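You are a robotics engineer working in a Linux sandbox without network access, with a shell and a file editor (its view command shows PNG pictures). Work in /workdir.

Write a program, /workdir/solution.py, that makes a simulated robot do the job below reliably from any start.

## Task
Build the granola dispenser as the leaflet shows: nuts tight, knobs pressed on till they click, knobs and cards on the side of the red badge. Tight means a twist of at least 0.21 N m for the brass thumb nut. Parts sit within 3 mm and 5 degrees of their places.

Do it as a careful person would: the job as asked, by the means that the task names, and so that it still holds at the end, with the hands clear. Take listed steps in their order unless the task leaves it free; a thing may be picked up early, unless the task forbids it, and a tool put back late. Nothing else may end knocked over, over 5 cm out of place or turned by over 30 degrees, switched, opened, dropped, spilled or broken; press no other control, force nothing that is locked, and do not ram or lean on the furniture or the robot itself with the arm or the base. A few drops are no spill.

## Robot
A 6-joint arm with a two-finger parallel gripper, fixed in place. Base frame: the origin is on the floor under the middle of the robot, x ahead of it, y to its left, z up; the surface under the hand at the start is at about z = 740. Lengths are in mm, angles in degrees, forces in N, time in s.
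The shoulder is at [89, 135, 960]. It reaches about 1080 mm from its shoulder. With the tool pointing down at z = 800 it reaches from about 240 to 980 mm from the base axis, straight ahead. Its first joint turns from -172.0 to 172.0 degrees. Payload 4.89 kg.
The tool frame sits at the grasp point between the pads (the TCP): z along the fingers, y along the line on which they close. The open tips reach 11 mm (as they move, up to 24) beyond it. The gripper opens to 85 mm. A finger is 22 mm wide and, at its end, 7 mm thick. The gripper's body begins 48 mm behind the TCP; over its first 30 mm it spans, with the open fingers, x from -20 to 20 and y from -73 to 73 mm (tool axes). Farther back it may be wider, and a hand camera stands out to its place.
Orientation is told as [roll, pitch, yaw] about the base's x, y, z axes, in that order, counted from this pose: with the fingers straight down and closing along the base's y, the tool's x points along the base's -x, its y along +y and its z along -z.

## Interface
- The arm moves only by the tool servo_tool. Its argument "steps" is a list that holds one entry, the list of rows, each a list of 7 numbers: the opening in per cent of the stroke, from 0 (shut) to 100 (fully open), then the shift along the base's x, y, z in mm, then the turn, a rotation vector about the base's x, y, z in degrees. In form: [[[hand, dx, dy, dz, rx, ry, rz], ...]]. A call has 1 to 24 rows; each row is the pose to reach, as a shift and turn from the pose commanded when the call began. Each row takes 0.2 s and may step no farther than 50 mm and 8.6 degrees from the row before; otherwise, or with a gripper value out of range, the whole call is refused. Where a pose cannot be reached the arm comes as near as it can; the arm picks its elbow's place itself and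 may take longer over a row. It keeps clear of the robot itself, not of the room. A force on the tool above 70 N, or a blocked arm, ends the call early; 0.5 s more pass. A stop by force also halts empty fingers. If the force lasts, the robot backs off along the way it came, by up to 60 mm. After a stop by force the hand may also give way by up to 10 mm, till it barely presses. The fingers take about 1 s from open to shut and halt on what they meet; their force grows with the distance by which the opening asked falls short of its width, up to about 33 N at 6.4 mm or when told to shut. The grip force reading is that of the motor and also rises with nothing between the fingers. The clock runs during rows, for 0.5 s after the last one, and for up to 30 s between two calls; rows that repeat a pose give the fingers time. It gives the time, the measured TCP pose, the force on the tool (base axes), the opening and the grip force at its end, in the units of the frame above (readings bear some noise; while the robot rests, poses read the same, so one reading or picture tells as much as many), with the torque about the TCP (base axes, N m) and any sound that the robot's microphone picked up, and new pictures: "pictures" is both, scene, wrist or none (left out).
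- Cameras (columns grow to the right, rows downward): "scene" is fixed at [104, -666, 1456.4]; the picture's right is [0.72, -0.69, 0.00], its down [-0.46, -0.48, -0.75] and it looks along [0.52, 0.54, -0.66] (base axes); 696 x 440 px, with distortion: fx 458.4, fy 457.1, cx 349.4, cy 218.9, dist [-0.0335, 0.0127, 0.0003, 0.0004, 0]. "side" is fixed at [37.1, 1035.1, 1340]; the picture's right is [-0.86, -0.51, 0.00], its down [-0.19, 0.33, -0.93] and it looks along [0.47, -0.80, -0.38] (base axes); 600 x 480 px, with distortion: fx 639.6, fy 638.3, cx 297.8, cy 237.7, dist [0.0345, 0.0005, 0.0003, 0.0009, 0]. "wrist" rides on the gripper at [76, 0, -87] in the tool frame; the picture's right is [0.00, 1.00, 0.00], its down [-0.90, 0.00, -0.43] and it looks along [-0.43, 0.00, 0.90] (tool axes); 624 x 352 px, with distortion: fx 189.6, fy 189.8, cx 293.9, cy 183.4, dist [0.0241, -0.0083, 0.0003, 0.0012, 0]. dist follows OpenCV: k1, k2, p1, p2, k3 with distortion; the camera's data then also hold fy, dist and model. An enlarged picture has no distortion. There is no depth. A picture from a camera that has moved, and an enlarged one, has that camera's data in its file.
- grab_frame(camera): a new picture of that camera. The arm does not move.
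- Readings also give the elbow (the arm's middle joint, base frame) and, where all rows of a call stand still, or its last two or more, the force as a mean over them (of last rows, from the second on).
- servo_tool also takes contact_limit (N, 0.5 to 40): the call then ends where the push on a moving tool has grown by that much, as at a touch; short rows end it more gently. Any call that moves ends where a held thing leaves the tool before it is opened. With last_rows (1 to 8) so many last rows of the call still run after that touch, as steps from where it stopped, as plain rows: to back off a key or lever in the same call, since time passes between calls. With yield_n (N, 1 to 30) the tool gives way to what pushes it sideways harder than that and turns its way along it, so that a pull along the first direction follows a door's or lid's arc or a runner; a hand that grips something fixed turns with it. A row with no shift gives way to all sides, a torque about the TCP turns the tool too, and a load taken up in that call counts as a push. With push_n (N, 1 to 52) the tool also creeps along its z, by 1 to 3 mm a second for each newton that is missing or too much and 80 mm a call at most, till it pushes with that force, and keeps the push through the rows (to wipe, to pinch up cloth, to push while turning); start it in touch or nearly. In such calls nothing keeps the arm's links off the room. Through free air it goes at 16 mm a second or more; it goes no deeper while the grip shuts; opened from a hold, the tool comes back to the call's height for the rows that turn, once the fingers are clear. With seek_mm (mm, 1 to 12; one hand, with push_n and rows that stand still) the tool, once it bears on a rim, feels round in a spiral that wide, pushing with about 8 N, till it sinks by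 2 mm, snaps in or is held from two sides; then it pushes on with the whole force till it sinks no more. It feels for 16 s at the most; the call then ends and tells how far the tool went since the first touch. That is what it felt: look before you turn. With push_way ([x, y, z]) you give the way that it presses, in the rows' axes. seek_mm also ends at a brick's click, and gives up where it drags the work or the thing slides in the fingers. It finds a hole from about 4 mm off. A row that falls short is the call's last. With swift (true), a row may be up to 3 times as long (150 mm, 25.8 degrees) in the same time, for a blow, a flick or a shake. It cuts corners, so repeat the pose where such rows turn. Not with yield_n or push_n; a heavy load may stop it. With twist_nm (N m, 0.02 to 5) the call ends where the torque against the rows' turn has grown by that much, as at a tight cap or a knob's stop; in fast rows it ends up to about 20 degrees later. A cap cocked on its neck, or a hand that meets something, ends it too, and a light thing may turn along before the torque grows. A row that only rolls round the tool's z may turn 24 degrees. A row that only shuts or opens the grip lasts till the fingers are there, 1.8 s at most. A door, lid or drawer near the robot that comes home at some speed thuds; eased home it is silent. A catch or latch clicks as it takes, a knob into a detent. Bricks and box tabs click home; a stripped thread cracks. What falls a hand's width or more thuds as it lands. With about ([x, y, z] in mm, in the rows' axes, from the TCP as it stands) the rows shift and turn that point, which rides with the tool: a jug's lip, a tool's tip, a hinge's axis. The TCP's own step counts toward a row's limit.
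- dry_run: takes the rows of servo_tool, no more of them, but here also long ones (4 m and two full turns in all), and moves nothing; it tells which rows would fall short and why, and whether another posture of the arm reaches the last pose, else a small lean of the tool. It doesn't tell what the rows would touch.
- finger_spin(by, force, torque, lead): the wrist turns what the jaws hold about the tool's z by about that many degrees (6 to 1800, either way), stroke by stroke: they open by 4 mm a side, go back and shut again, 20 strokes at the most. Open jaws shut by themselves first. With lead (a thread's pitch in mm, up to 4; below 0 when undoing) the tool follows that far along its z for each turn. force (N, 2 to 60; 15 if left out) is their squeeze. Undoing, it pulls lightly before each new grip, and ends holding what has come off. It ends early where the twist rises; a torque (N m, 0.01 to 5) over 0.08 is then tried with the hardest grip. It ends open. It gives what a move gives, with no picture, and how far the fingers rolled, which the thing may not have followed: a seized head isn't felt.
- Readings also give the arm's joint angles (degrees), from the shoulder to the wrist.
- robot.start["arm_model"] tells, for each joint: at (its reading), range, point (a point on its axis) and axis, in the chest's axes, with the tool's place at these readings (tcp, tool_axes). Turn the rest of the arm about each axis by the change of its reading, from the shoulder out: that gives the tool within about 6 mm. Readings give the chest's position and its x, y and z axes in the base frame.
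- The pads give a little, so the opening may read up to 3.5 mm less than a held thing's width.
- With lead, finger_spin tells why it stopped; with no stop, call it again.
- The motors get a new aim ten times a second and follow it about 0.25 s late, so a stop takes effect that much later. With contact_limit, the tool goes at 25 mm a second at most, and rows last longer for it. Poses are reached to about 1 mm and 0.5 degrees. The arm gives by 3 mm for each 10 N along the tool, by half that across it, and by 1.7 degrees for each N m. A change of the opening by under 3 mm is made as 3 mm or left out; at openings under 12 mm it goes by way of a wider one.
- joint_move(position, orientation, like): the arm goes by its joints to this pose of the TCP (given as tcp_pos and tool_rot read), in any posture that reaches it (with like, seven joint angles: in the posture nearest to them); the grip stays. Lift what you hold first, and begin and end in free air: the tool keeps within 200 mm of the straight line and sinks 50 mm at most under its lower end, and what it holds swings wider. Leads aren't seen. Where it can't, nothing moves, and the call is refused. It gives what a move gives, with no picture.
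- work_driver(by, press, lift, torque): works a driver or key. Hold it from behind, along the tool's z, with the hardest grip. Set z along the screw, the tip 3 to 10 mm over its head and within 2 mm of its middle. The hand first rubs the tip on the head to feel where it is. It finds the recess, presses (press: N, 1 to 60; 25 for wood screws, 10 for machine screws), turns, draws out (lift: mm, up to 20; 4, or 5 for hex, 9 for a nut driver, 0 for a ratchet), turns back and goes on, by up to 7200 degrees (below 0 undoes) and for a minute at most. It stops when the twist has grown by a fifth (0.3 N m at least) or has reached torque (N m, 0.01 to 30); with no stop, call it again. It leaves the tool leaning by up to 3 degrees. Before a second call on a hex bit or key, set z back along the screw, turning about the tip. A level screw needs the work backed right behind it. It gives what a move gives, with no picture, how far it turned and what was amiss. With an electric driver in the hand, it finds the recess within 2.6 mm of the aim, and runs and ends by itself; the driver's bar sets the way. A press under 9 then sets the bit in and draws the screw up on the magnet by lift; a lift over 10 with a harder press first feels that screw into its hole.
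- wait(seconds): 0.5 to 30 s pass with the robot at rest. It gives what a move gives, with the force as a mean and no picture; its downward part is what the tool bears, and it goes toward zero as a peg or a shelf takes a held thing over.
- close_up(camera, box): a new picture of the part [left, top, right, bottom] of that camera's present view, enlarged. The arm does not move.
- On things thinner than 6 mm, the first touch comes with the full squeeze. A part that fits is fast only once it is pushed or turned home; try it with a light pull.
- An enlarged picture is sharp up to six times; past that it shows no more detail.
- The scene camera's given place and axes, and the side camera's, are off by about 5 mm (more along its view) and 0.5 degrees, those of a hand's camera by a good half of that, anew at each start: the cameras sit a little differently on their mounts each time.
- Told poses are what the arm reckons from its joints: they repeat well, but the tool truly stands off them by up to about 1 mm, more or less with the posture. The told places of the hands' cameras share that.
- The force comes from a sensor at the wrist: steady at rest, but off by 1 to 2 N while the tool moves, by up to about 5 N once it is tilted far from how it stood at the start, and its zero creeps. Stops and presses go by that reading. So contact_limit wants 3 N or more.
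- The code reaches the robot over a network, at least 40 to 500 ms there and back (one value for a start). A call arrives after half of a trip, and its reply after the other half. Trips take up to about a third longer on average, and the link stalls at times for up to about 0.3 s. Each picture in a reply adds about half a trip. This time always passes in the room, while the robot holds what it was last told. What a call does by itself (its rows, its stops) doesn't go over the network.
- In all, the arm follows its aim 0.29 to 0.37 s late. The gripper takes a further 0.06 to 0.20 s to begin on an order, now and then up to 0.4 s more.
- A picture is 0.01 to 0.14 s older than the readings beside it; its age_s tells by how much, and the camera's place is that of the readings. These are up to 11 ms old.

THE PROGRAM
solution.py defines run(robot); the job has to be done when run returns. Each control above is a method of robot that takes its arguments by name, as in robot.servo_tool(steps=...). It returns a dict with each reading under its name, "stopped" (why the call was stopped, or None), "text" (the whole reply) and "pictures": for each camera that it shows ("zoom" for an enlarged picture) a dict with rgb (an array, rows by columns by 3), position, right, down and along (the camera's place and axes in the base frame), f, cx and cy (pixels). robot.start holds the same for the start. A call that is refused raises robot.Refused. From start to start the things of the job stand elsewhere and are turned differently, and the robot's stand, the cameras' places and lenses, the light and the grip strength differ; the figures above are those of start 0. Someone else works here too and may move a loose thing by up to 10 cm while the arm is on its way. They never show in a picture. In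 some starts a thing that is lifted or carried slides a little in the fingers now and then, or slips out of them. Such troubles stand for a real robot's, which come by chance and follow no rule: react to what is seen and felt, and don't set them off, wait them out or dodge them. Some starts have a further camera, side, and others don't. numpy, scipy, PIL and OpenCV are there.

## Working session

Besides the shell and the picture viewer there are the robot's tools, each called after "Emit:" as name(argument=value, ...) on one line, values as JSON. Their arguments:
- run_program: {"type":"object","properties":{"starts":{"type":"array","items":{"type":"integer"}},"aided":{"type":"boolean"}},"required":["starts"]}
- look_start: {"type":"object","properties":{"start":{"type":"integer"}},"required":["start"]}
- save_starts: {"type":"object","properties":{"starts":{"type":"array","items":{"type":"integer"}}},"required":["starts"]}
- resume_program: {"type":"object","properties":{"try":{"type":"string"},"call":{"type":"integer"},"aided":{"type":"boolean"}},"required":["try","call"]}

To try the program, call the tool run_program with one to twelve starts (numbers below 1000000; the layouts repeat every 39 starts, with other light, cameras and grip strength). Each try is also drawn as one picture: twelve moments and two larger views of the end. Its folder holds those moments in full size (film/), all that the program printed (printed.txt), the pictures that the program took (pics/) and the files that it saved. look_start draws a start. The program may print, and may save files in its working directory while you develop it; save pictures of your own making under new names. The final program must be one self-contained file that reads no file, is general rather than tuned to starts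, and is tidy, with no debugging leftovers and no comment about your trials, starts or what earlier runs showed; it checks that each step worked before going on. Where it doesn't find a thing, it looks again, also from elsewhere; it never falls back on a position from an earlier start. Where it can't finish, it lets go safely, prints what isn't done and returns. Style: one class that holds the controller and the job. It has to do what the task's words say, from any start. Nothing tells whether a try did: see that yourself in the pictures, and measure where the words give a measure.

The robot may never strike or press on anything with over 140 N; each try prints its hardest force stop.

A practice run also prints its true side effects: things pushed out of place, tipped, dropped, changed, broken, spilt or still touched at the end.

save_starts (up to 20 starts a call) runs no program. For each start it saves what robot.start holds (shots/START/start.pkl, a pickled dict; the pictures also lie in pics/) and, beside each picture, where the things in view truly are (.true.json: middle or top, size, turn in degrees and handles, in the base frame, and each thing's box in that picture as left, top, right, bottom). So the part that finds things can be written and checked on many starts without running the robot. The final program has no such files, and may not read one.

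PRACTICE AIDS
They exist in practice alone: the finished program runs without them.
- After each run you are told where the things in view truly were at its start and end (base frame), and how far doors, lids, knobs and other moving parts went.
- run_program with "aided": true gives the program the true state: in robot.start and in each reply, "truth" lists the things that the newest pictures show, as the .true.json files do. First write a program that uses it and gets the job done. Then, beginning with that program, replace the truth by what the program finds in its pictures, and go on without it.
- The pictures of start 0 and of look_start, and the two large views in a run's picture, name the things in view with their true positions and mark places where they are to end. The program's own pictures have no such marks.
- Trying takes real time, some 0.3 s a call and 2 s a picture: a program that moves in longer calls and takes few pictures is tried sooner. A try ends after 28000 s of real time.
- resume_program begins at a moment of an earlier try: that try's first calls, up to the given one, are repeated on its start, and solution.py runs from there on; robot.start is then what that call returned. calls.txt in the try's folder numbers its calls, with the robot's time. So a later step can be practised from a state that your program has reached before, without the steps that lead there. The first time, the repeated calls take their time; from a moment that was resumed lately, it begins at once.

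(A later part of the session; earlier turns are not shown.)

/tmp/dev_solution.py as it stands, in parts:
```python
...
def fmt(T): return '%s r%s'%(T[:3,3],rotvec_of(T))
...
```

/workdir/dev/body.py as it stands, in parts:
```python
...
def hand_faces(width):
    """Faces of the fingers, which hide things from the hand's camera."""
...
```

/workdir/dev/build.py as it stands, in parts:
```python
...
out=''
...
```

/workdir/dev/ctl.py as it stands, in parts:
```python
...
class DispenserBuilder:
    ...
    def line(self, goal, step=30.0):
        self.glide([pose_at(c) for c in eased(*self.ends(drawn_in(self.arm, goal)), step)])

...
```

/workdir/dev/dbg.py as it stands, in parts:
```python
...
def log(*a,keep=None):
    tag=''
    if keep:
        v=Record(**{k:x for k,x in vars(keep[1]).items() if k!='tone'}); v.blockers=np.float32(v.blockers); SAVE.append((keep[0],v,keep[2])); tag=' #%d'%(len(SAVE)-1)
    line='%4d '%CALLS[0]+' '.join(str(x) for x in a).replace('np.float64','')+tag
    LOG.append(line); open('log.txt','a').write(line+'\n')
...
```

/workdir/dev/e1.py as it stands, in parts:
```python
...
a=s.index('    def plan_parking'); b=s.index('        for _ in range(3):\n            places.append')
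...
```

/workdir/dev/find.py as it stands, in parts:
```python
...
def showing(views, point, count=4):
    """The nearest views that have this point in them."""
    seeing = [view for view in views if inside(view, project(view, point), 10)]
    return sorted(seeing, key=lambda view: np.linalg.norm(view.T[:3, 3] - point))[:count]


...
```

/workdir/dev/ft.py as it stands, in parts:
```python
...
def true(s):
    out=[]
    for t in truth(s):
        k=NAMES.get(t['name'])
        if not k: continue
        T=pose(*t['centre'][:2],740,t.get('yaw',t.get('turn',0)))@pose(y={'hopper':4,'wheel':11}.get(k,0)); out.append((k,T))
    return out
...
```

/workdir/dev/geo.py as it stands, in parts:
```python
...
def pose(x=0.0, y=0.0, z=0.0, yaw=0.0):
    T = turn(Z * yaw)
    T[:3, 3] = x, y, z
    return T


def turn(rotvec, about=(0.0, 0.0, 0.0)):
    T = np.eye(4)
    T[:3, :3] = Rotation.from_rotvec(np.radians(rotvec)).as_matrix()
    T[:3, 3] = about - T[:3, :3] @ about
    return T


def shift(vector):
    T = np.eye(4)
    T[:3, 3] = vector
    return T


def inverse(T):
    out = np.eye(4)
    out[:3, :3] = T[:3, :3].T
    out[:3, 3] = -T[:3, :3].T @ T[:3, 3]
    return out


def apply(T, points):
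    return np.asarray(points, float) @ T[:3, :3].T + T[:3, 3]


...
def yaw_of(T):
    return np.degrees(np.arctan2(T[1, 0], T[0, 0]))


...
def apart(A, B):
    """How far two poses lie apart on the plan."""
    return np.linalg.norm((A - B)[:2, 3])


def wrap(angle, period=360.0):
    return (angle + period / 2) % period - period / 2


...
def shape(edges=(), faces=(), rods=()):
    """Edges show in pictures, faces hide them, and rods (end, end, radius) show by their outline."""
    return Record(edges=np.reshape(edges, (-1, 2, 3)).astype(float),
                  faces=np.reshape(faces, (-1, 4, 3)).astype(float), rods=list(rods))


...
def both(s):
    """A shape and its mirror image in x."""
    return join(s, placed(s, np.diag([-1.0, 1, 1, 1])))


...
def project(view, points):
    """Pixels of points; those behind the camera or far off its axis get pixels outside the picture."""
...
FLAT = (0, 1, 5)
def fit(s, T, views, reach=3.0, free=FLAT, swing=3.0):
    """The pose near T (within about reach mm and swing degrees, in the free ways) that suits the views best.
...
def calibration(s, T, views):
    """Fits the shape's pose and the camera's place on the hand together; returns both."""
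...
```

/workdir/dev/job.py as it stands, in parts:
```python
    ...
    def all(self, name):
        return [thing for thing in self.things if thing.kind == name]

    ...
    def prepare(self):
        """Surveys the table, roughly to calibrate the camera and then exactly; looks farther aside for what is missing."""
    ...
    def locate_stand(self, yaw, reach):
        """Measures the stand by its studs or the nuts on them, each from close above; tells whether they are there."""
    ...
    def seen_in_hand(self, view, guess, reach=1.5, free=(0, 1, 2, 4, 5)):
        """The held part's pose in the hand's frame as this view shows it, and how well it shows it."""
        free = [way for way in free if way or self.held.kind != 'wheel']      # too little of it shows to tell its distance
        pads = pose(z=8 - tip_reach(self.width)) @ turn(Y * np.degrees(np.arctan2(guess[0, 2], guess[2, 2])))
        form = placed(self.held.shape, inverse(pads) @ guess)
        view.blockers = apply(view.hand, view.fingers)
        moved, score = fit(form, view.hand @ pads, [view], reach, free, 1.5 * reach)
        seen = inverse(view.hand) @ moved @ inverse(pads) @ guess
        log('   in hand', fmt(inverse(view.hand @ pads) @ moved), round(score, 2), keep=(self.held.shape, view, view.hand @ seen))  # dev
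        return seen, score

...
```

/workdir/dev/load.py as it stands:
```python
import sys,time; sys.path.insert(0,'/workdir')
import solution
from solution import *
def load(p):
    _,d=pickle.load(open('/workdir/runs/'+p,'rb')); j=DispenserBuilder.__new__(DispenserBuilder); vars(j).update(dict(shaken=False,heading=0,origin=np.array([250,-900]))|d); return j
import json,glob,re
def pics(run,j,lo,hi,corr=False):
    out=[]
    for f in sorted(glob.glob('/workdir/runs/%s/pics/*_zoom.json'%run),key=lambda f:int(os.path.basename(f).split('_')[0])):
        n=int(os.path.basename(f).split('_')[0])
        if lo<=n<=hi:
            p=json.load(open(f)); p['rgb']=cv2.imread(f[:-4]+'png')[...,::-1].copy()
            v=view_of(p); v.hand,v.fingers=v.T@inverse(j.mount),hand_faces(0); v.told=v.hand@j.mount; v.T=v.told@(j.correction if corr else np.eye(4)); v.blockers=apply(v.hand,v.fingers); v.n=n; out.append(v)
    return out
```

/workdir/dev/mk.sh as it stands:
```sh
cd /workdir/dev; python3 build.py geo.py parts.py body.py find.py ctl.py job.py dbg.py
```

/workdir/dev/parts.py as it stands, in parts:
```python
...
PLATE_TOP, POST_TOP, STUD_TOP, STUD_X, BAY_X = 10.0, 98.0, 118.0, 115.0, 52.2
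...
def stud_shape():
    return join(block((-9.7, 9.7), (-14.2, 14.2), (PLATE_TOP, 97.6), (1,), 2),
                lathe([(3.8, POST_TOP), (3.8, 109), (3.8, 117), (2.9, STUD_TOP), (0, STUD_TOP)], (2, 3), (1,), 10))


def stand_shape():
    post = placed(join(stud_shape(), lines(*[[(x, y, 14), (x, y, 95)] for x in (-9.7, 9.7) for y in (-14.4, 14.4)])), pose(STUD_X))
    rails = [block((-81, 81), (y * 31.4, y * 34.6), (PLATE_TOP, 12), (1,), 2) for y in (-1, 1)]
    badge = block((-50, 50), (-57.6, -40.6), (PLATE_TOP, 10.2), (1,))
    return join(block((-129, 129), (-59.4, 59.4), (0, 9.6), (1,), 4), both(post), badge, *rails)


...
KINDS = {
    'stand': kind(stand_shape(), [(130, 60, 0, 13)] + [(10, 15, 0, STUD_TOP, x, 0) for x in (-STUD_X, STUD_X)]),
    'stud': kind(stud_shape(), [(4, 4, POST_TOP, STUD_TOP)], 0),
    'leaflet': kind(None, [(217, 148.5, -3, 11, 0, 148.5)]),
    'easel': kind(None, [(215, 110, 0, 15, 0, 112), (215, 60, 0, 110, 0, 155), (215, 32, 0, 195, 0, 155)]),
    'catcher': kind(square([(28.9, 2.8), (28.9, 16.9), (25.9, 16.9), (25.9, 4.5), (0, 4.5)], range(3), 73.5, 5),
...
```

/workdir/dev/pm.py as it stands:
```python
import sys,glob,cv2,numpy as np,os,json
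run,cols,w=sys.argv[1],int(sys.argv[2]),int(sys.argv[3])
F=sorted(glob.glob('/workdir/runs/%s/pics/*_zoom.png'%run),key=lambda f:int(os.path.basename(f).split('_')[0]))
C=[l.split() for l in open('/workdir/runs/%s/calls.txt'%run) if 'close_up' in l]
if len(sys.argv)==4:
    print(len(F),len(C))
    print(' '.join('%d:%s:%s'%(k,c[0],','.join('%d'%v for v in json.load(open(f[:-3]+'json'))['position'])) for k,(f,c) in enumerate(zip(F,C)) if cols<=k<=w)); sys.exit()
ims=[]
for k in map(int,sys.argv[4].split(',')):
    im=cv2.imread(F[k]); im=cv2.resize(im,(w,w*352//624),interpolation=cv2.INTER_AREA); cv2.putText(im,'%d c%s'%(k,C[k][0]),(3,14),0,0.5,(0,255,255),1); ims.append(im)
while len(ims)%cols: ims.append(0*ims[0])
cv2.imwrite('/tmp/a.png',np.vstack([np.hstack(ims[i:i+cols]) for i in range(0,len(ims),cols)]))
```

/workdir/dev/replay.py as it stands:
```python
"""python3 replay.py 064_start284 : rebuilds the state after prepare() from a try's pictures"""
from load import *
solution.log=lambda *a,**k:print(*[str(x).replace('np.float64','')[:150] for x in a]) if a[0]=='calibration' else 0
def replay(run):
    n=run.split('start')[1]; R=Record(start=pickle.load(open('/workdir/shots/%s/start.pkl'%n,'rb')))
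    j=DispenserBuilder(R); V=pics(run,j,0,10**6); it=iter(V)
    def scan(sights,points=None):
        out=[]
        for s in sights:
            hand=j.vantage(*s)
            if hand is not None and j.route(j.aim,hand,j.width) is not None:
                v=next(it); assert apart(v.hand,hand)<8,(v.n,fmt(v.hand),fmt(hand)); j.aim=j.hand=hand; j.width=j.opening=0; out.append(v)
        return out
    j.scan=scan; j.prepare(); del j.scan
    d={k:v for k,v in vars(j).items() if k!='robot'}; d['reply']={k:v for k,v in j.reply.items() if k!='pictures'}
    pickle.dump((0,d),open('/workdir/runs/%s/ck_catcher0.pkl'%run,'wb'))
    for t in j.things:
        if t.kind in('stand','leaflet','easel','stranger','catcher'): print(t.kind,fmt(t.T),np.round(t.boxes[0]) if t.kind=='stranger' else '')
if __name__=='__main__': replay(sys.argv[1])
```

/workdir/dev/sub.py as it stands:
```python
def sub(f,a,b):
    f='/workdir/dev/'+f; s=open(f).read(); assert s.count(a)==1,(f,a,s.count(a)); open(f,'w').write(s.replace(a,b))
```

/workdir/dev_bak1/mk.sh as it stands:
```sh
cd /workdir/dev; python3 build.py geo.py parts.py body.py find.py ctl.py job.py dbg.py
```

```bash
cd /workdir/dev; sh mk.sh; python3 pm.py 068_start294 28 75 | cut -c1-1300; python3 pm.py 068_start287 20 90 | cut -c1-1700
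```

```text
367 367
28:60:542,-330,989 29:62:543,-329,1009 30:64:714,-338,998 31:66:550,-500,998 32:69:400,-289,972 33:72:401,-289,871 34:76:401,-289,853 35:81:675,-377,1001 36:84:674,-378,989 37:123:674,-378,1015 38:126:675,-379,989 39:180:674,-375,1016 40:183:674,-376,989 41:222:673,-379,995 42:225:54,-640,910 43:232:713,-338,999 44:234:552,-502,998 45:236:53,-639,971 46:238:-43,-772,1120 47:240:-43,-593,1120 48:242:96,-593,1120 49:244:96,-773,1119 50:246:236,-773,1120 51:248:236,-593,1120 52:251:104,-524,1014 53:254:41,-620,1025 54:256:186,-512,992 55:258:42,-722,1006 56:260:713,-337,997 57:262:551,-501,998 58:264:2,-574,971 59:267:2,-574,871 60:271:1,-574,853 61:276:222,-491,983 62:279:95,-642,1119 63:281:95,-462,1120 64:283:235,-462,1120 65:285:235,-642,1119 66:287:375,-642,1120 67:289:375,-462,1119 68:291:302,-217,1026 69:293:301,-321,1045 70:295:430,-321,1014 71:297:301,-423,1026 72:300:331,-188,1026 73:302:330,-292,1045 74:304:459,-291,1013 75:306:330,-394,1026
275 275
20:43:814,49,1190 21:45:764,-180,1190 22:47:686,-352,1190 23:49:667,49,1119 24:51:752,45,1002 25:53:553,49,985 26:55:667,51,1009 27:57:667,49,990 28:59:666,49,1010 29:61:789,167,998 30:63:791,-62,998 31:65:651,-36,1119 32:67:651,143,1120 33:69:791,143,1119 34:71:791,-37,1120 35:73:822,-32,1120 36:75:823,126,1120 37:77:792,175,1099 38:79:792,52,1122 39:81:765,38,1179 40:83:791,-68,1099 41:85:789,168,998 42:87:793,-62,998 43:89:653,-36,1120 44:91:653,143,1120 45:93:793,143,1120 46:95:792,-36,1120 47:97:824,-32,1120 48:99:825,125,1120 49:101:791,174,1099 50:103:792,52,1123 51:105:767,37,1179 52:107:791,-69,1099 53:109:791,168,998 54:111:794,-62,998 55:113:560,83,971 56:116:569,85,871 57:120:569,85,853 58:124:793,115,1001 59:127:794,114,975 60:133:793,115,934 61:136:795,167,997 62:138:796,-63,998 63:140:659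,118,967 64:143:665,121,861 65:147:665,120,844 66:151:794,129,992 67:154:794,130,966 68:160:794,129,1012 69:162:635,467,976 70:165:636,467,876 71:169:636,467,857 72:173:767,180,1004 73:176:726,204,979 74:188:498,334,976 75:191:499,335,876 76:195:499,336,856 77:200:778,-36,1004 78:203:754,3,979 79:215:631,258,971 80:218:633,260,891 81:222:632,261,871 82:226:794,137,1009 83:229:795,182,984 84:235:794,182,1027 85:237:658,-188,971 86:240:662,-188,891 87:244:661,-188,871 88:248:794,33,1010 89:251:793,78,984 90:257:793,79,1027
```

```bash
cd /workdir/dev; python3 pm.py 068_start294 4 330 33,34,35,36,37,39,41,42,45,59,60,61
```

```text
(no output)
```

View /tmp/a.png

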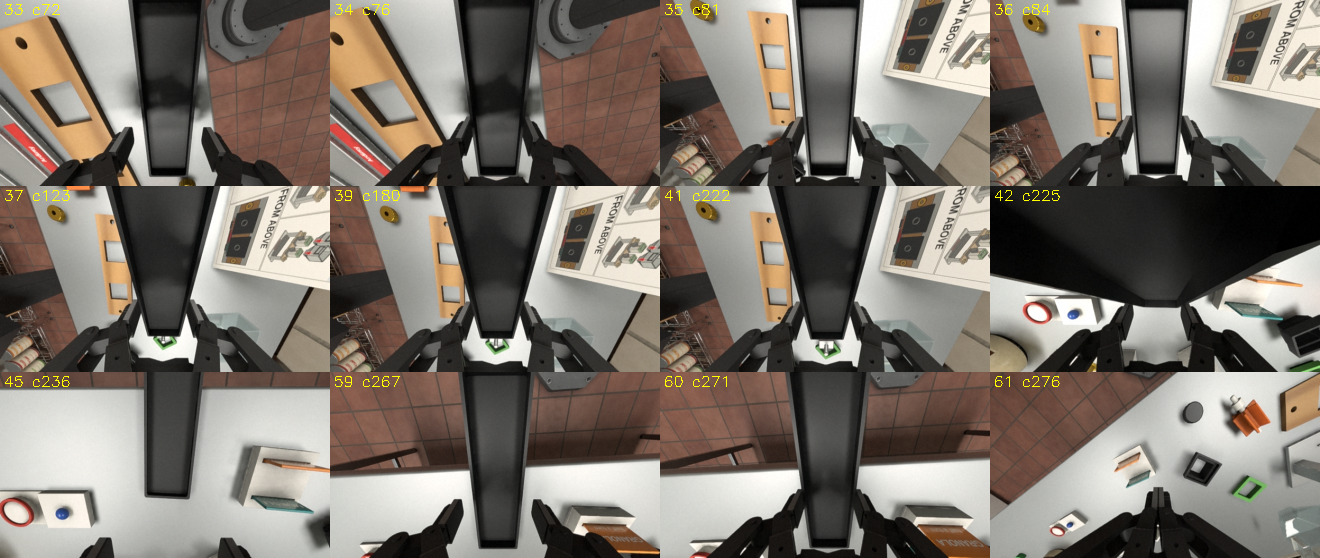

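```bash
cd /workdir/dev; cat > t55.py <<'E'
from load import *
solution.log=lambda *a,**k:0
run='068_start294'; j=load(run+'/ck_catcher0.pkl'); V=pics(run,j,0,10**6,True); c=j.all('catcher')[0]
for k in (32,33):
    v=V[k]; v.blockers=apply(v.hand,hand_faces(74)); T,s=fit(c.shape,c.T,[v],5); T2,s2=fit(c.shape,T,[v],60,(0,)); print(k,fmt(inverse(c.T)@T),s,apart(T,T2),s2); c.T=T
G=inverse(V[34].hand)@c.T; print(fmt(G)); ims=[]
for k in (34,35,36,37):
    v=V[k]; v.blockers=apply(v.hand,hand_faces(58)); R=[]
    for dx in (-30,-15,0,15,30):
        for tl in (-12,-6,0,6,12):
            T,s=fit(c.shape,v.hand@turn(Y*tl)@G@pose(dx),[v],8,(0,2,4),4); T,s=fit(c.shape,T,[v],1.5,(0,1,2,4,5)); R.append((s,T))
    R.sort(key=lambda r:-r[0])
    for s,T in R[:3]: print(k,round(s,2),fmt(inverse(v.hand@G)@T))
    print(k,'fixed',fit(c.shape,v.hand@G,[v],1.5,(1,5))[1])
    im=cv2.LUT(v.rgb[...,::-1].copy(),np.uint8(255*(np.arange(256)/255)**0.5))
    for e in apply(v.hand@G,c.shape.edges): cv2.line(im,*[tuple(int(x) for x in p) for p in project(v,e)],(255,0,255),1)
    ims.append(im[:,150:474])
cv2.imwrite('/tmp/a.png',np.hstack(ims))
E
ls /workdir/shots | tr '\n' ' ' | tail -c 60
```

```text
1 10 11 12 13 14 15 16 17 18 19 2 277 279 284 3 4 5 6 7 8 9 
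```

Emit:
save_starts(starts=[287,294,296])

```text
shots/287: start.pkl, pics/000_scene.true.json, pics/000_wrist.true.json, pics/000_side.true.json
shots/294: start.pkl, pics/000_scene.true.json, pics/000_wrist.true.json, pics/000_side.true.json
shots/296: start.pkl, pics/000_scene.true.json, pics/000_wrist.true.json, pics/000_side.true.json
```

```bash
cd /workdir/dev; (timeout 500 python3 replay.py 068_start287 2>&1 | head -4 > /tmp/o287) & timeout 500 python3 replay.py 068_start294 2>&1 | head -3; wait; cat /tmp/o287; python3 t55.py 2>&1 | tail -22
```

```text
calibration [ 545.29 -333.07  740.32] r[ 0.2   0.15 41.66] [1.18 2.83 1.01] r[-0.08 -0.26  0.07] [0.87 0.86 0.85 0.88 0.87 0.84 0.87]
stand [ 633.83 -420.31  740.32] r[  -0.     -0.   -135.11] 
catcher [ 454.34 -259.1   740.32] r[ 0.    0.   29.92] 
calibration [670.56  42.84 740.6 ] r[-0.03  0.01 95.7 ] [-3.8   3.12 -5.04] r[-0.17 -0.14 -0.46] [0.88 0.87 0.87 0.84 0.9  0.86]
stand [795.3   50.89 740.6 ] r[  0.     0.   -89.89] 
catcher [567.23  21.82 740.6 ] r[ 0.    0.   90.12] 
easel [947.7 252.6 740.6] r[ -0.  -0. -97.] 
32 [ 0.11 -0.55  0.  ] r[ 0.    0.   -0.09] 0.8644793883545481 0.0005698210942280482 0.8522232321403365
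33 [0.53 0.08 0.  ] r[ 0.    0.   -0.01] 0.850952598328706 0.0002499384889236875 0.8526341332802397
[-14.25   0.8  -25.61] r[0.04 0.03 0.16]
34 0.88 [ 1.18 -0.36  0.5 ] r[-0.02  0.3  -0.1 ]
34 0.88 [ 0.12 -0.35  0.52] r[ 0.02  0.3  -0.1 ]
34 0.87 [-1.47 -0.35  0.54] r[-0.    0.28 -0.1 ]
34 fixed 0.8129600674142384
35 0.88 [ 0.19 -0.34 -8.24] r[ 0.02 -5.36 -0.33]
35 0.88 [-8.36 -0.3  -9.04] r[-0.02 -5.33 -0.33]
35 0.83 [10.1 -0.4 -7.3] r[ 0.   -5.33 -0.33]
35 fixed 0.5709582489782399
36 0.89 [-8.37 -0.25 -8.99] r[-0.02 -5.36 -0.32]
36 0.89 [ 0.15 -0.29 -8.2 ] r[ 0.02 -5.38 -0.32]
36 0.85 [ 8.12 -0.34 -7.44] r[ 0.   -5.35 -0.32]
36 fixed 0.5771878172642965
37 0.87 [-4.87 -0.24 -0.16] r[-0.07 18.64 -0.43]
37 0.87 [-5.27 -0.23 -0.  ] r[-0.07 18.63 -0.43]
37 0.87 [-5.22 -0.23 -0.02] r[-0.03 18.63 -0.44]
37 fixed 0.28160280567674073
```

View /tmp/a.png

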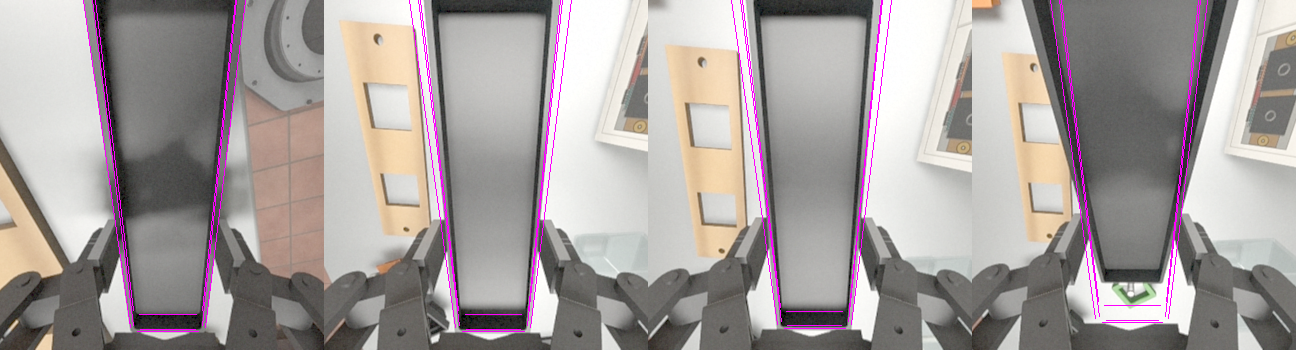

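```bash
cd /workdir/dev; cat > t56.py <<'E'
from load import *
solution.log=lambda *a,**k:0
run='068_start287'; j=load(run+'/ck_catcher0.pkl'); V=pics(run,j,0,10**6,True); st=j.built['stand',0]; ims=[]
for k,side in ((29,-1),(30,1),(41,-1),(42,1),(53,-1),(54,1),(61,-1),(62,1)):
    v=V[k]; T,s=fit(stud_shape(),st.T@pose(side*STUD_X),[v],4,(0,1)); print(k,fmt(v.hand),T[:2,3],round(s,2))
    im=v.rgb[...,::-1].copy()
    for e in apply(T,stud_shape().edges): cv2.line(im,*[tuple(int(x) for x in p) for p in project(v,e)],(255,0,255),1)
    ims.append(cv2.resize(im,(312,176),interpolation=cv2.INTER_AREA))
b=j.all('bridge')[0]
for v in V[23:29]: T,s=fit(b.shape,b.T,[v],3); print(fmt(v.hand),fmt(T),round(s,2))
cv2.imwrite('/tmp/a.png',np.vstack([np.hstack(ims[:4]),np.hstack(ims[4:])]))
for t in json.load(open('/workdir/shots/287/pics/000_scene.true.json')):
    print(str(t)[:110]) if 'bridge' in str(t) or 'catcher' in str(t) else 0
E
python3 t56.py 2>&1 | tail -22
```

```text
29 [789.45  98.9  904.74] r[  3.93   4.14 -89.43] [793.82 166.44] 0.73
30 [ 791.66 -131.2   905.24] r[  3.91   4.15 -89.4 ] [793.9  -63.25] 0.71
41 [790.58  99.36 905.3 ] r[  3.95   4.16 -88.7 ] [793.71 166.53] 0.74
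42 [ 794.14 -131.48  904.96] r[  3.95   4.21 -88.77] [793.92 -63.56] 0.7
53 [791.6   99.19 905.21] r[  3.66   3.92 -89.21] [795.18 166.74] 0.71
54 [ 794.58 -131.43  905.34] r[  3.86   4.08 -89.16] [794.1  -63.53] 0.7
61 [794.69  98.12 904.07] r[  3.78   4.13 -90.07] [794.9  166.56] 0.72
62 [ 795.71 -131.88  905.35] r[  3.92   4.27 -89.58] [793.96 -63.46] 0.66
[ 736.8    49.36 1026.61] r[0.05 4.84 0.05] [670.62  42.84 740.6 ] r[ 0.    0.   95.69] 0.88
[789.37  46.61 891.87] r[ 0.84 23.03  0.13] [670.46  42.89 740.6 ] r[ 0.    0.   95.74] 0.87
[656.02  49.53 930.  ] r[ -0.05 -20.05   0.17] [670.48  42.86 740.6 ] r[ 0.    0.   95.69] 0.87
[667.81 120.34 916.54] r[-3.91  4.03 89.9 ] [670.33  42.71 740.6 ] r[ 0.    0.   95.64] 0.82
[736.9   48.7  896.89] r[-0.19  5.02  0.13] [670.74  42.69 740.6 ] r[ 0.   0.  95.7] 0.9
[666.18 -19.42 916.73] r[  4.04   4.3  -89.91] [670.43  43.07 740.6 ] r[ 0.    0.   95.69] 0.84
```

View /tmp/a.png

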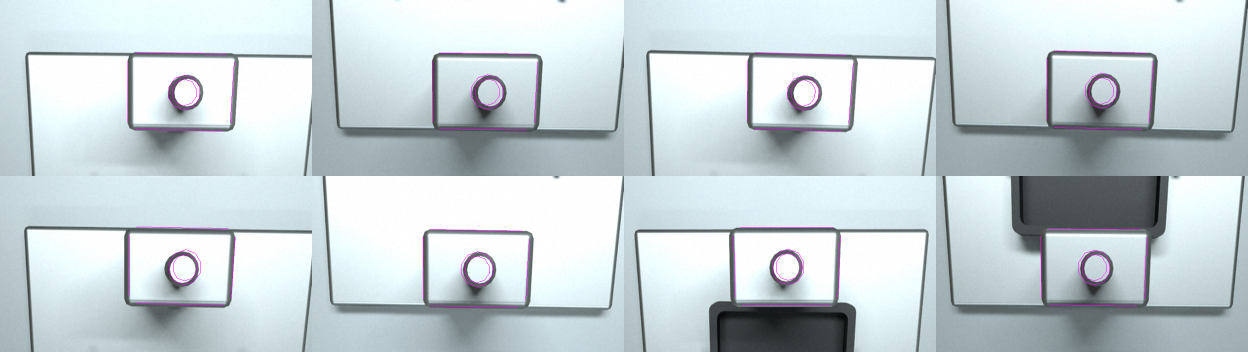

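```bash
cd /workdir/dev; sed -n '/^def agreement/,/^def fit(/p;/^def calibration/,$p' geo.py; cat > t57.py <<'E'
from load import *
run='068_start287'; j=load(run+'/ck_catcher0.pkl'); V=pics(run,j,0,70,False)[23:29]; b=j.all('bridge')[0]; rng=np.random.default_rng(0)
print([fmt(v.told) for v in V[:1]])
for i in range(8):
    for v in V: v.T=v.told
    T0=pose(666.7+rng.normal()*.7,49+rng.normal()*.7,740,95.7+rng.normal()*.3)
    T,c=calibration(b.shape,T0,V); print(fmt(T),fmt(c),np.array([fit(b.shape,T,[v],1.0)[1] for v in V]))
E
python3 t57.py 2>&1 | tail -22
```

```text
def agreement(evidence, moved, blur):
    """How well each piece, moved across itself so far, lies on an edge, and that edge's offset."""
    width = np.hypot(blur, 0.6 * evidence.pixel)[:, None]
    match = evidence.strength * np.exp(-0.5 * ((evidence.offset - moved[..., None]) / width) ** 2)
    best = match.argmax(-1)
    return match.max(-1), evidence.offset[np.arange(len(width)), best]


def settle(evidence, rates, start, spread, blurs):
    """Weighted least squares on the nearest edges; spread is the expected size of each unknown."""
    x = np.array(start, float)
    for blur in blurs:
        for _ in range(4):
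            match, offset = agreement(evidence, rates @ x, blur)
            w = match * evidence.weight / (0.3 ** 2 + evidence.pixel ** 2)
            x = np.linalg.solve((rates.T * w) @ rates + np.diag(1 / np.square(spread)), (rates.T * w) @ offset)
    return x, np.average(agreement(evidence, rates @ x, 0.35)[0], weights=evidence.weight)


FLAT = (0, 1, 5)


def fit(s, T, views, reach=3.0, free=FLAT, swing=3.0):
def calibration(s, T, views):
    """Fits the shape's pose and the camera's place on the hand together; returns both."""
    correction = np.eye(4)
    for reach, blurs in ((9, (4, 3, 2)), (6, (3, 2, 1)), (3, (1, 0.6, 0.4)), (1.5, (0.5, 0.3)), (1.5, (0.4, 0.3))):
        for view in views:
            view.T = view.told @ correction
        found = [(e, view) for view in views for e in [edge_evidence(s, T, view, reach)] if e]
        rates = np.vstack([np.hstack([twist_rates(e, T), -twist_rates(e, view.T)]) for e, view in found])
        x, _ = settle(stacked([e for e, _ in found]), rates, np.zeros(12), (10, 10, 10, 1, 1, 5, 5, 5, 5, 1, 1, 1), blurs)
        T, correction = twisted(T, x[:6]), twisted(correction, x[6:])
    return T, correction
['[ 667.3   49.6 1119.7] r[116.17 116.    21.32]']
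[670.52  42.74 740.61] r[ 0.14  0.12 95.59] [-4.11  3.58 -4.91] r[-0.08 -0.15 -0.34] [0.88 0.87 0.88 0.84]
[670.52  42.74 740.61] r[ 0.14  0.12 95.59] [-4.12  3.58 -4.91] r[-0.08 -0.15 -0.34] [0.88 0.87 0.88 0.84]
[670.52  42.74 740.61] r[ 0.14  0.12 95.59] [-4.12  3.58 -4.91] r[-0.08 -0.15 -0.34] [0.88 0.87 0.88 0.84]
[670.52  42.74 740.61] r[ 0.15  0.13 95.58] [-4.11  3.6  -4.9 ] r[-0.08 -0.15 -0.34] [0.88 0.87 0.88 0.84]
[670.52  42.74 740.61] r[ 0.14  0.12 95.59] [-4.11  3.58 -4.9 ] r[-0.08 -0.15 -0.34] [0.88 0.87 0.88 0.84]
[670.52  42.74 740.61] r[ 0.15  0.13 95.58] [-4.11  3.6  -4.9 ] r[-0.08 -0.15 -0.34] [0.88 0.87 0.88 0.84]
[670.52  42.74 740.61] r[ 0.15  0.13 95.58] [-4.11  3.6  -4.9 ] r[-0.08 -0.15 -0.34] [0.88 0.87 0.88 0.84]
[670.51  42.73 740.61] r[ 0.14  0.12 95.59] [-4.13  3.57 -4.91] r[-0.08 -0.15 -0.34] [0.88 0.87 0.88 0.84]
```

```bash
cd /workdir/dev; sed -i 's/pics(run,j,0,70,False)/pics(run,j,0,120,False)/; s/\*\.7/*1.5/g; s/range(8)/range(14)/' t57.py; python3 t57.py 2>&1 | tail -14
```

```text
[670.56  42.84 740.6 ] r[-0.02  0.01 95.7 ] [-3.8   3.12 -5.04] r[-0.17 -0.14 -0.46] [0.88 0.87 0.87 0.84 0.9  0.86]
[670.56  42.84 740.6 ] r[-0.02  0.01 95.71] [-3.8   3.12 -5.04] r[-0.17 -0.14 -0.46] [0.88 0.87 0.87 0.84 0.9  0.86]
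[670.56  42.84 740.6 ] r[-0.03  0.01 95.71] [-3.79  3.12 -5.04] r[-0.17 -0.14 -0.46] [0.88 0.87 0.87 0.84 0.9  0.86]
[670.56  42.84 740.6 ] r[-0.02  0.01 95.7 ] [-3.8   3.12 -5.04] r[-0.17 -0.14 -0.46] [0.88 0.87 0.87 0.84 0.9  0.86]
[670.49  42.92 740.61] r[-0.07 -0.02 95.74] [-3.72  3.01 -5.11] r[-0.18 -0.13 -0.49] [0.88 0.85 0.8  0.84 0.9  0.86]
[670.56  42.84 740.6 ] r[-0.03  0.01 95.7 ] [-3.78  3.12 -5.04] r[-0.17 -0.14 -0.46] [0.88 0.87 0.87 0.84 0.9  0.86]
[670.56  42.84 740.6 ] r[-0.02  0.01 95.7 ] [-3.8   3.12 -5.04] r[-0.17 -0.14 -0.46] [0.88 0.87 0.87 0.84 0.9  0.86]
[670.56  42.84 740.6 ] r[-0.03  0.01 95.7 ] [-3.8   3.12 -5.04] r[-0.17 -0.14 -0.46] [0.88 0.87 0.87 0.84 0.9  0.86]
[670.56  42.84 740.6 ] r[-0.03  0.01 95.7 ] [-3.8   3.12 -5.04] r[-0.17 -0.14 -0.46] [0.88 0.87 0.87 0.84 0.9  0.86]
[670.56  42.84 740.6 ] r[-0.02  0.01 95.7 ] [-3.8   3.12 -5.04] r[-0.17 -0.14 -0.46] [0.88 0.87 0.87 0.84 0.9  0.86]
[670.56  42.84 740.6 ] r[-0.03  0.01 95.7 ] [-3.78  3.12 -5.05] r[-0.17 -0.14 -0.46] [0.88 0.87 0.87 0.84 0.9  0.86]
[670.56  42.84 740.6 ] r[-0.02  0.01 95.71] [-3.8   3.12 -5.04] r[-0.17 -0.14 -0.46] [0.88 0.87 0.87 0.84 0.9  0.86]
[670.56  42.84 740.6 ] r[-0.02  0.01 95.7 ] [-3.8   3.12 -5.04] r[-0.17 -0.14 -0.46] [0.88 0.87 0.87 0.84 0.9  0.86]
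[670.56  42.84 740.6 ] r[-0.02  0.01 95.7 ] [-3.79  3.12 -5.04] r[-0.17 -0.14 -0.46] [0.88 0.87 0.87 0.84 0.9  0.86]
```

```bash
cd /workdir/dev; cat > EXP.py <<'E'
_look=j.look
def look(points=None):
    v=_look(points); log('look',fmt(v.told),fmt(j.hand)); return v
j.look=look
j.prepare(); j.locate_stand(-90,4)
E
sh mk.sh; cat /workdir/runs/068_start287/pics/$(ls /workdir/runs/068_start287/pics | grep zoom.json | head -1) | tr -d ' \n' | cut -c1-400
```

```text
{"position":[301.7,620.3,1189.8],"right":[-0.0601,0.9982,0.0003],"down":[0.9343,0.0562,0.3519],"along":[0.3513,0.0214,-0.936],"f":382.7,"cx":314.5,"cy":344.8,"age_s":0.018}
```

Emit:
resume_program(try="068_start287", call=0)

```text
refused: call: 1 to 1231 in that try
```

Emit:
run_program(starts=[287])

```text
start 287: the program ran to its end; ended at 215 s after 121 calls; force stops 0; side effects: none; picture: runs/070_start287/film.png
truly, at the start (base frame, mm): crumb catcher middle [568.0, 21.0, 748.0], turned -90.0 degrees; wooden bridge middle [671.0, 41.0, 745.0], turned -85.0 degrees; dispenser chute middle [711.0, 250.0, 758.0], turned 84.0 degrees; wheel housing middle [665.0, 342.0, 770.0], turned -114.0 degrees; hopper seal middle [619.0, 455.0, 747.0], turned 52.0 degrees; clear hopper middle [828.0, 256.0, 792.0], turned -101.0 degrees; hopper lid middle [775.0, 403.0, 754.0], turned -4.0 degrees; paddle wheel middle [605.0, 258.0, 759.0], turned -94.0 degrees; orange granola card middle [581.0, -355.0, 771.0], turned -99.0 degrees; dispenser chute middle [737.0, -212.0, 758.0], turned -105.0 degrees; wheel housing middle [959.0, -68.0, 770.0], turned -168.0 degrees; hopper seal middle [710.0, -359.0, 747.0], turned -122.0 degrees; clear hopper middle [860.0, -215.0,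 792.0], turned 22.0 degrees; hopper lid middle [833.0, -400.0, 754.0], turned -42.0 degrees; paddle wheel middle [594.0, -168.0, 759.0], turned -92.0 degrees; teal muesli card middle [625.0, -362.0, 771.0], turned -99.0 degrees
truly, at the end (base frame, mm): crumb catcher middle [568.0, 21.0, 748.0], turned -90.0 degrees; wooden bridge middle [671.0, 41.0, 745.0], turned -85.0 degrees; dispenser chute middle [711.0, 250.0, 758.0], turned 84.0 degrees; wheel housing middle [665.0, 342.0, 770.0], turned -114.0 degrees; hopper seal middle [619.0, 455.0, 747.0], turned 52.0 degrees; clear hopper middle [828.0, 256.0, 792.0], turned -101.0 degrees; hopper lid middle [775.0, 403.0, 754.0], turned -4.0 degrees; paddle wheel middle [605.0, 258.0, 759.0], turned -94.0 degrees; orange granola card middle [581.0, -355.0, 771.0], turned -99.0 degrees; dispenser chute middle [737.0, -212.0, 758.0], turned -105.0 degrees; wheel housing middle [959.0, -68.0, 770.0], turned -168.0 degrees; hopper seal middle [710.0, -359.0, 747.0], turned -122.0 degrees; clear hopper middle [860.0, -215.0, 792.0], turned 22.0 degrees; hopper lid middle [833.0, -400.0, 754.0], turned -42.0 degrees; paddle wheel middle [594.0, -168.0, 759.0], turned -92.0 degrees; teal muesli card middle [625.0, -362.0, 771.0], turned -99.0 degrees
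```

```bash
cd /workdir/runs/070_start287; grep -v " look " log.txt | cut -c1-330; grep " look " log.txt | sed -n 24,30p | cut -c1-150
```

```text
  47 found [('stand', (791.0), (57.0), -90, (1.33)), ('bridge', (668.0), (50.0), 96, (1.21)), ('chute', (734.0), (-206.0), 75, (1.18)), ('catcher', (564.0), (27.0), 90, (1.16)), ('lid', (770.0), (410.0), 86, (1.16)), ('seal', (615.0), (460.0), 52, (1.15)), ('chute', (707.0), (257.0), 84, (1.14)), ('seal', (708.0), (-352.0), 58, 
  47 leaflet 1.42 [947.7 265.1 740. ] r[ -0.  -0. -97.]
  59 calibration [667.13  45.53 740.24] r[ 0.12  0.   97.42] [-1.21  0.63 -5.48] r[-0.02  0.49 -2.04] [0.87 0.74 0.62 0.59 0.88 0.35]
 105 found [('seal', (618.0), (461.0), 51, (1.44)), ('stand', (795.0), (57.0), -90, (1.38)), ('lid', (774.0), (411.0), 86, (1.32)), ('bridge', (670.0), (47.0), 96, (1.28)), ('chute', (711.0), (256.0), 84, (1.26)), ('housing', (664.0), (348.0), 65, (1.25)), ('catcher', (567.0), (30.0), 90, (1.22)), ('chute', (738.0), (-206.0), 75
 105 leaflet 1.3 [952.7 265.1 740. ] r[ -0.  -0. -96.]
 117 calibration [671.12  42.3  740.16] r[ 0.09 -0.03 94.96] [-4.7   3.73 -4.38] r[-0.13 -0.34  0.24] [0.88 0.86 0.88 0.84 0.9  0.86]
 117 found [('lid', (775.0), (405.0), 85, (1.46)), ('seal', (620.0), (456.0), 51, (1.38)), ('stand', (793.0), (51.0), -91, (1.31)), ('chute', (710.0), (251.0), 84, (1.31)), ('bridge', (671.0), (41.0), 95, (1.26)), ('catcher', (568.0), (21.0), 89, (1.25)), ('seal', (710.0), (-359.0), 57, (1.23)), ('lid', (834.0), (-400.0), 48, (1
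 117 leaflet 1.3 [952.7  257.6  740.16] r[ -0.  -0. -96.]
 119    measure stud moved [ 0.14 -0.14  0.  ] r[0. 0. 0.] 0.72 #0
 121    measure stud moved [0.17 2.43 0.  ] r[0. 0. 0.] 0.73 #1
 121    studs apart 230.0437545649872
 121    stand moved [0.16 1.15 0.  ] r[0.   0.   0.64]
  49 look [ 667.55   50.59 1120.33] r[116.16 115.8   20.94] [ 737.    49.7 1027.2] r[-0.2   4.9  -0.09]
  51 look [ 751.96   45.93 1002.13] r[126.58 126.43   4.11] [789.2  47.6 892.1] r[ 1.08 22.9   0.25]
  53 look [553.75  49.78 985.41] r[100.53 100.73  42.15] [655.8  49.6 929.9] r[  0.03 -19.9    0.2 ]
  55 look [ 667.68   49.56 1009.51] r[  0.23 177.04  32.1 ] [668.4 118.9 916.3] r[-3.92  3.93 89.84]
  57 look [667.69  50.03 990.21] r[116.03 116.24  20.99] [736.9  49.7 896.9] r[-0.11  5.    0.2 ]
  59 look [ 668.42   49.69 1009.79] r[159.6   -0.04  -0.1 ] [667.8 -19.4 916.4] r[  3.85   4.01 -89.93]
  61 look [ 536.48  434.56 1190.27] r[134.01  91.42  16.17] [ 600.5  408.5 1096.9] r[  0.64   5.   -21.37]
```

```bash
cd /workdir/dev; rm EXP.py; cat > /tmp/ed.py <<'E'
from sub import sub
sub('geo.py','''returns both."""
    correction = np.eye(4)
''','''returns both."""
    shifts = [(fit(s, T, [view], 18)[0] - T)[:2, 3] for view in views]
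    rates = np.vstack([np.hstack([np.eye(2), -view.told[:2, :3]]) for view in views])
    x = np.linalg.lstsq(rates, np.ravel(shifts), rcond=0.1)[0]
    T, correction = pose(*x[:2]) @ T, shift(x[2:])
''')
sub('job.py',"""if way or self.held.kind != 'wheel']      # too little of it shows to tell its distance""",
 """if way or self.held.kind not in ('wheel', 'catcher')]      # their ends hardly show""")
E
PYTHONPATH=. python3 /tmp/ed.py; sh mk.sh; cat > t58.py <<'E'
from load import *
from multiprocessing import Pool
j=load('068_start287/ck_catcher0.pkl')
def one(run):
    A=pics(run,j,0,140); n=next(i for i,v in enumerate(A) if v.T[2,3]<1150); S=A[:n]; V=[v for v in A[n:n+7] if v.f[0]<700 and np.linalg.norm((v.T-A[n].T)[:2,3])<125 and not 995<v.T[2,3]<1000]
    s=KINDS['bridge'].shape; T0=max((fit(s,pose(*V[0].T[:2,3],740,y),[V[0]],12,FLAT,8) for y in (80,90,100,35,45)),key=lambda r:r[1])[0]; out=[]
    stand=max((fit(stand_shape(),pose(*(T0@pose(x,y))[:2,3],740,round(yaw_of(T0)/45)*45+w),[V[0]],20,FLAT,1) for x in(-35,0,35) for y,w in((-130,180),(130,0))),key=lambda r:r[1])[0]
    for extra,d in ((0,(0,0)),(0,(6,-6)),(0,(-6,-6)),(4,(0,0))):
        W=V+showing(S,T0[:3,3],extra)
        for v in W: v.T=v.told
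        T,c=calibration(s,pose(*d)@T0,W); sc=min(fit(s,T,[v],1.0)[1] for v in V)
        for v in S: v.T=v.told@c
        e=np.median([wrap(yaw_of(fit(stand_shape(),stand,[v],9)[0]),45) for v in showing(S,stand[:3,3])])
        out.append((sc,e,T[2,3]-740,*c[:2,3]))
    return run,len(V),np.array(out)
if __name__=='__main__':
    with Pool(2) as p: R=p.map(one,[d[14:] for d in sorted(glob.glob('/workdir/runs/06[48]_*')+glob.glob('/workdir/runs/070_*'))])
    for r,n,o in R: print(r[:3],r[-3:],n,o[:,0],o[:,1],o[[0,3],2])
    O=np.array([o for _,_,o in R]); print(np.sqrt((O**2).mean(0)))
E
timeout 570 python3 t58.py 2>&1 | tail -30; grep -h " calibration" /workdir/runs/0[45]*/log.txt | sed 's/.*\[//; s/\]//' | tr ' ' '\n' | grep . | sort -n | head -8 | tr '\n' ' '
```

```text
064 274 6 [0.25 0.24 0.24 0.13] [-3.1  -3.32 -3.54 -3.34] [2.17 0.15]
064 275 6 [0.31 0.25 0.25 0.31] [1.5  2.84 2.86 1.18] [-8.6  -1.88]
064 276 5 [0.27 0.26 0.29 0.26] [-2.85 -0.46 -8.3  -3.17] [4.81 2.62]
064 277 6 [0.3  0.26 0.27 0.28] [ 1.04  0.59  0.71 -0.37] [-0.15  2.5 ]
064 278 6 [0.21 0.14 0.22 0.21] [ 3.36 -0.88 -0.19  1.05] [ 9.25 -0.5 ]
064 279 6 [0.2  0.27 0.24 0.22] [-4.46 -2.05 -1.66 -3.13] [-4.21 -1.31]
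064 280 6 [0.31 0.24 0.29 0.37] [ 0.78 -0.54  3.15 -0.07] [-0.23  2.28]
064 281 6 [0.13 0.28 0.28 0.24] [1.58 3.11 4.73 2.97] [4.27 3.35]
064 282 5 [0.28 0.23 0.29 0.28] [ 4.49 -3.06  0.94  0.77] [-4.46 -3.16]
064 283 6 [0.31 0.23 0.25 0.31] [0.03 2.4  0.98 0.94] [ 2.66 -0.45]
064 284 5 [0.83 0.83 0.83 0.83] [-0.63 -0.63 -0.62  0.11] [-0.79 -0.72]
064 285 5 [0.34 0.31 0.27 0.26] [-4.77 -2.03 -8.09 -5.31] [-1.81  8.47]
068 286 6 [0.21 0.3  0.3  0.26] [ 3.37  0.83 -0.1   2.9 ] [-1.63  5.09]
068 287 5 [0.28 0.29 0.29 0.26] [3.61 4.75 4.11 5.59] [-3.98  3.45]
068 288 5 [0.24 0.24 0.26 0.27] [ 0.95  0.76 -0.03  0.86] [-2.67 -4.58]
068 289 5 [0.2  0.3  0.29 0.17] [ 1.25  0.02 -2.15 -0.35] [-6.37 18.5 ]
068 290 6 [0.22 0.22 0.23 0.22] [-0.17 -0.6   1.02 -1.17] [-5.34 -6.09]
068 291 5 [0.27 0.28 0.28 0.25] [-0.17  2.76  0.93  3.63] [1.41 0.04]
068 292 6 [0.85 0.85 0.85 0.85] [0.01 0.01 0.01 0.03] [1.38 1.43]
068 293 6 [0.88 0.87 0.87 0.87] [-0.79 -0.79 -0.79 -0.  ] [0.39 0.22]
068 294 7 [0.84 0.84 0.84 0.84] [-0.19 -0.19 -0.19 -0.01] [0.32 0.25]
068 295 6 [0.29 0.29 0.28 0.25] [-1.99 -1.07 -1.95 -2.84] [-9.34  2.06]
068 296 5 [0.87 0.87 0.87 0.86] [-0.93 -0.93 -0.92 -0.06] [-0.21 -0.28]
068 323 5 [0.82 0.82 0.82 0.82] [-0.43 -0.43 -0.43 -0.07] [-0.04 -0.18]
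070 287 5 [0.2  0.29 0.24 0.27] [2.12 4.54 5.03 5.32] [2.48 1.46]
[[ 0.47  2.33  4.23  8.58  8.06]
 [ 0.47  2.09  4.25 12.85  9.76]
 [ 0.48  3.14  3.96 12.48  9.15]
 [ 0.47  2.56  4.75  5.43  7.19]]
0.78 0.79 0.8 0.81 0.81 0.81 0.81 0.81 
```

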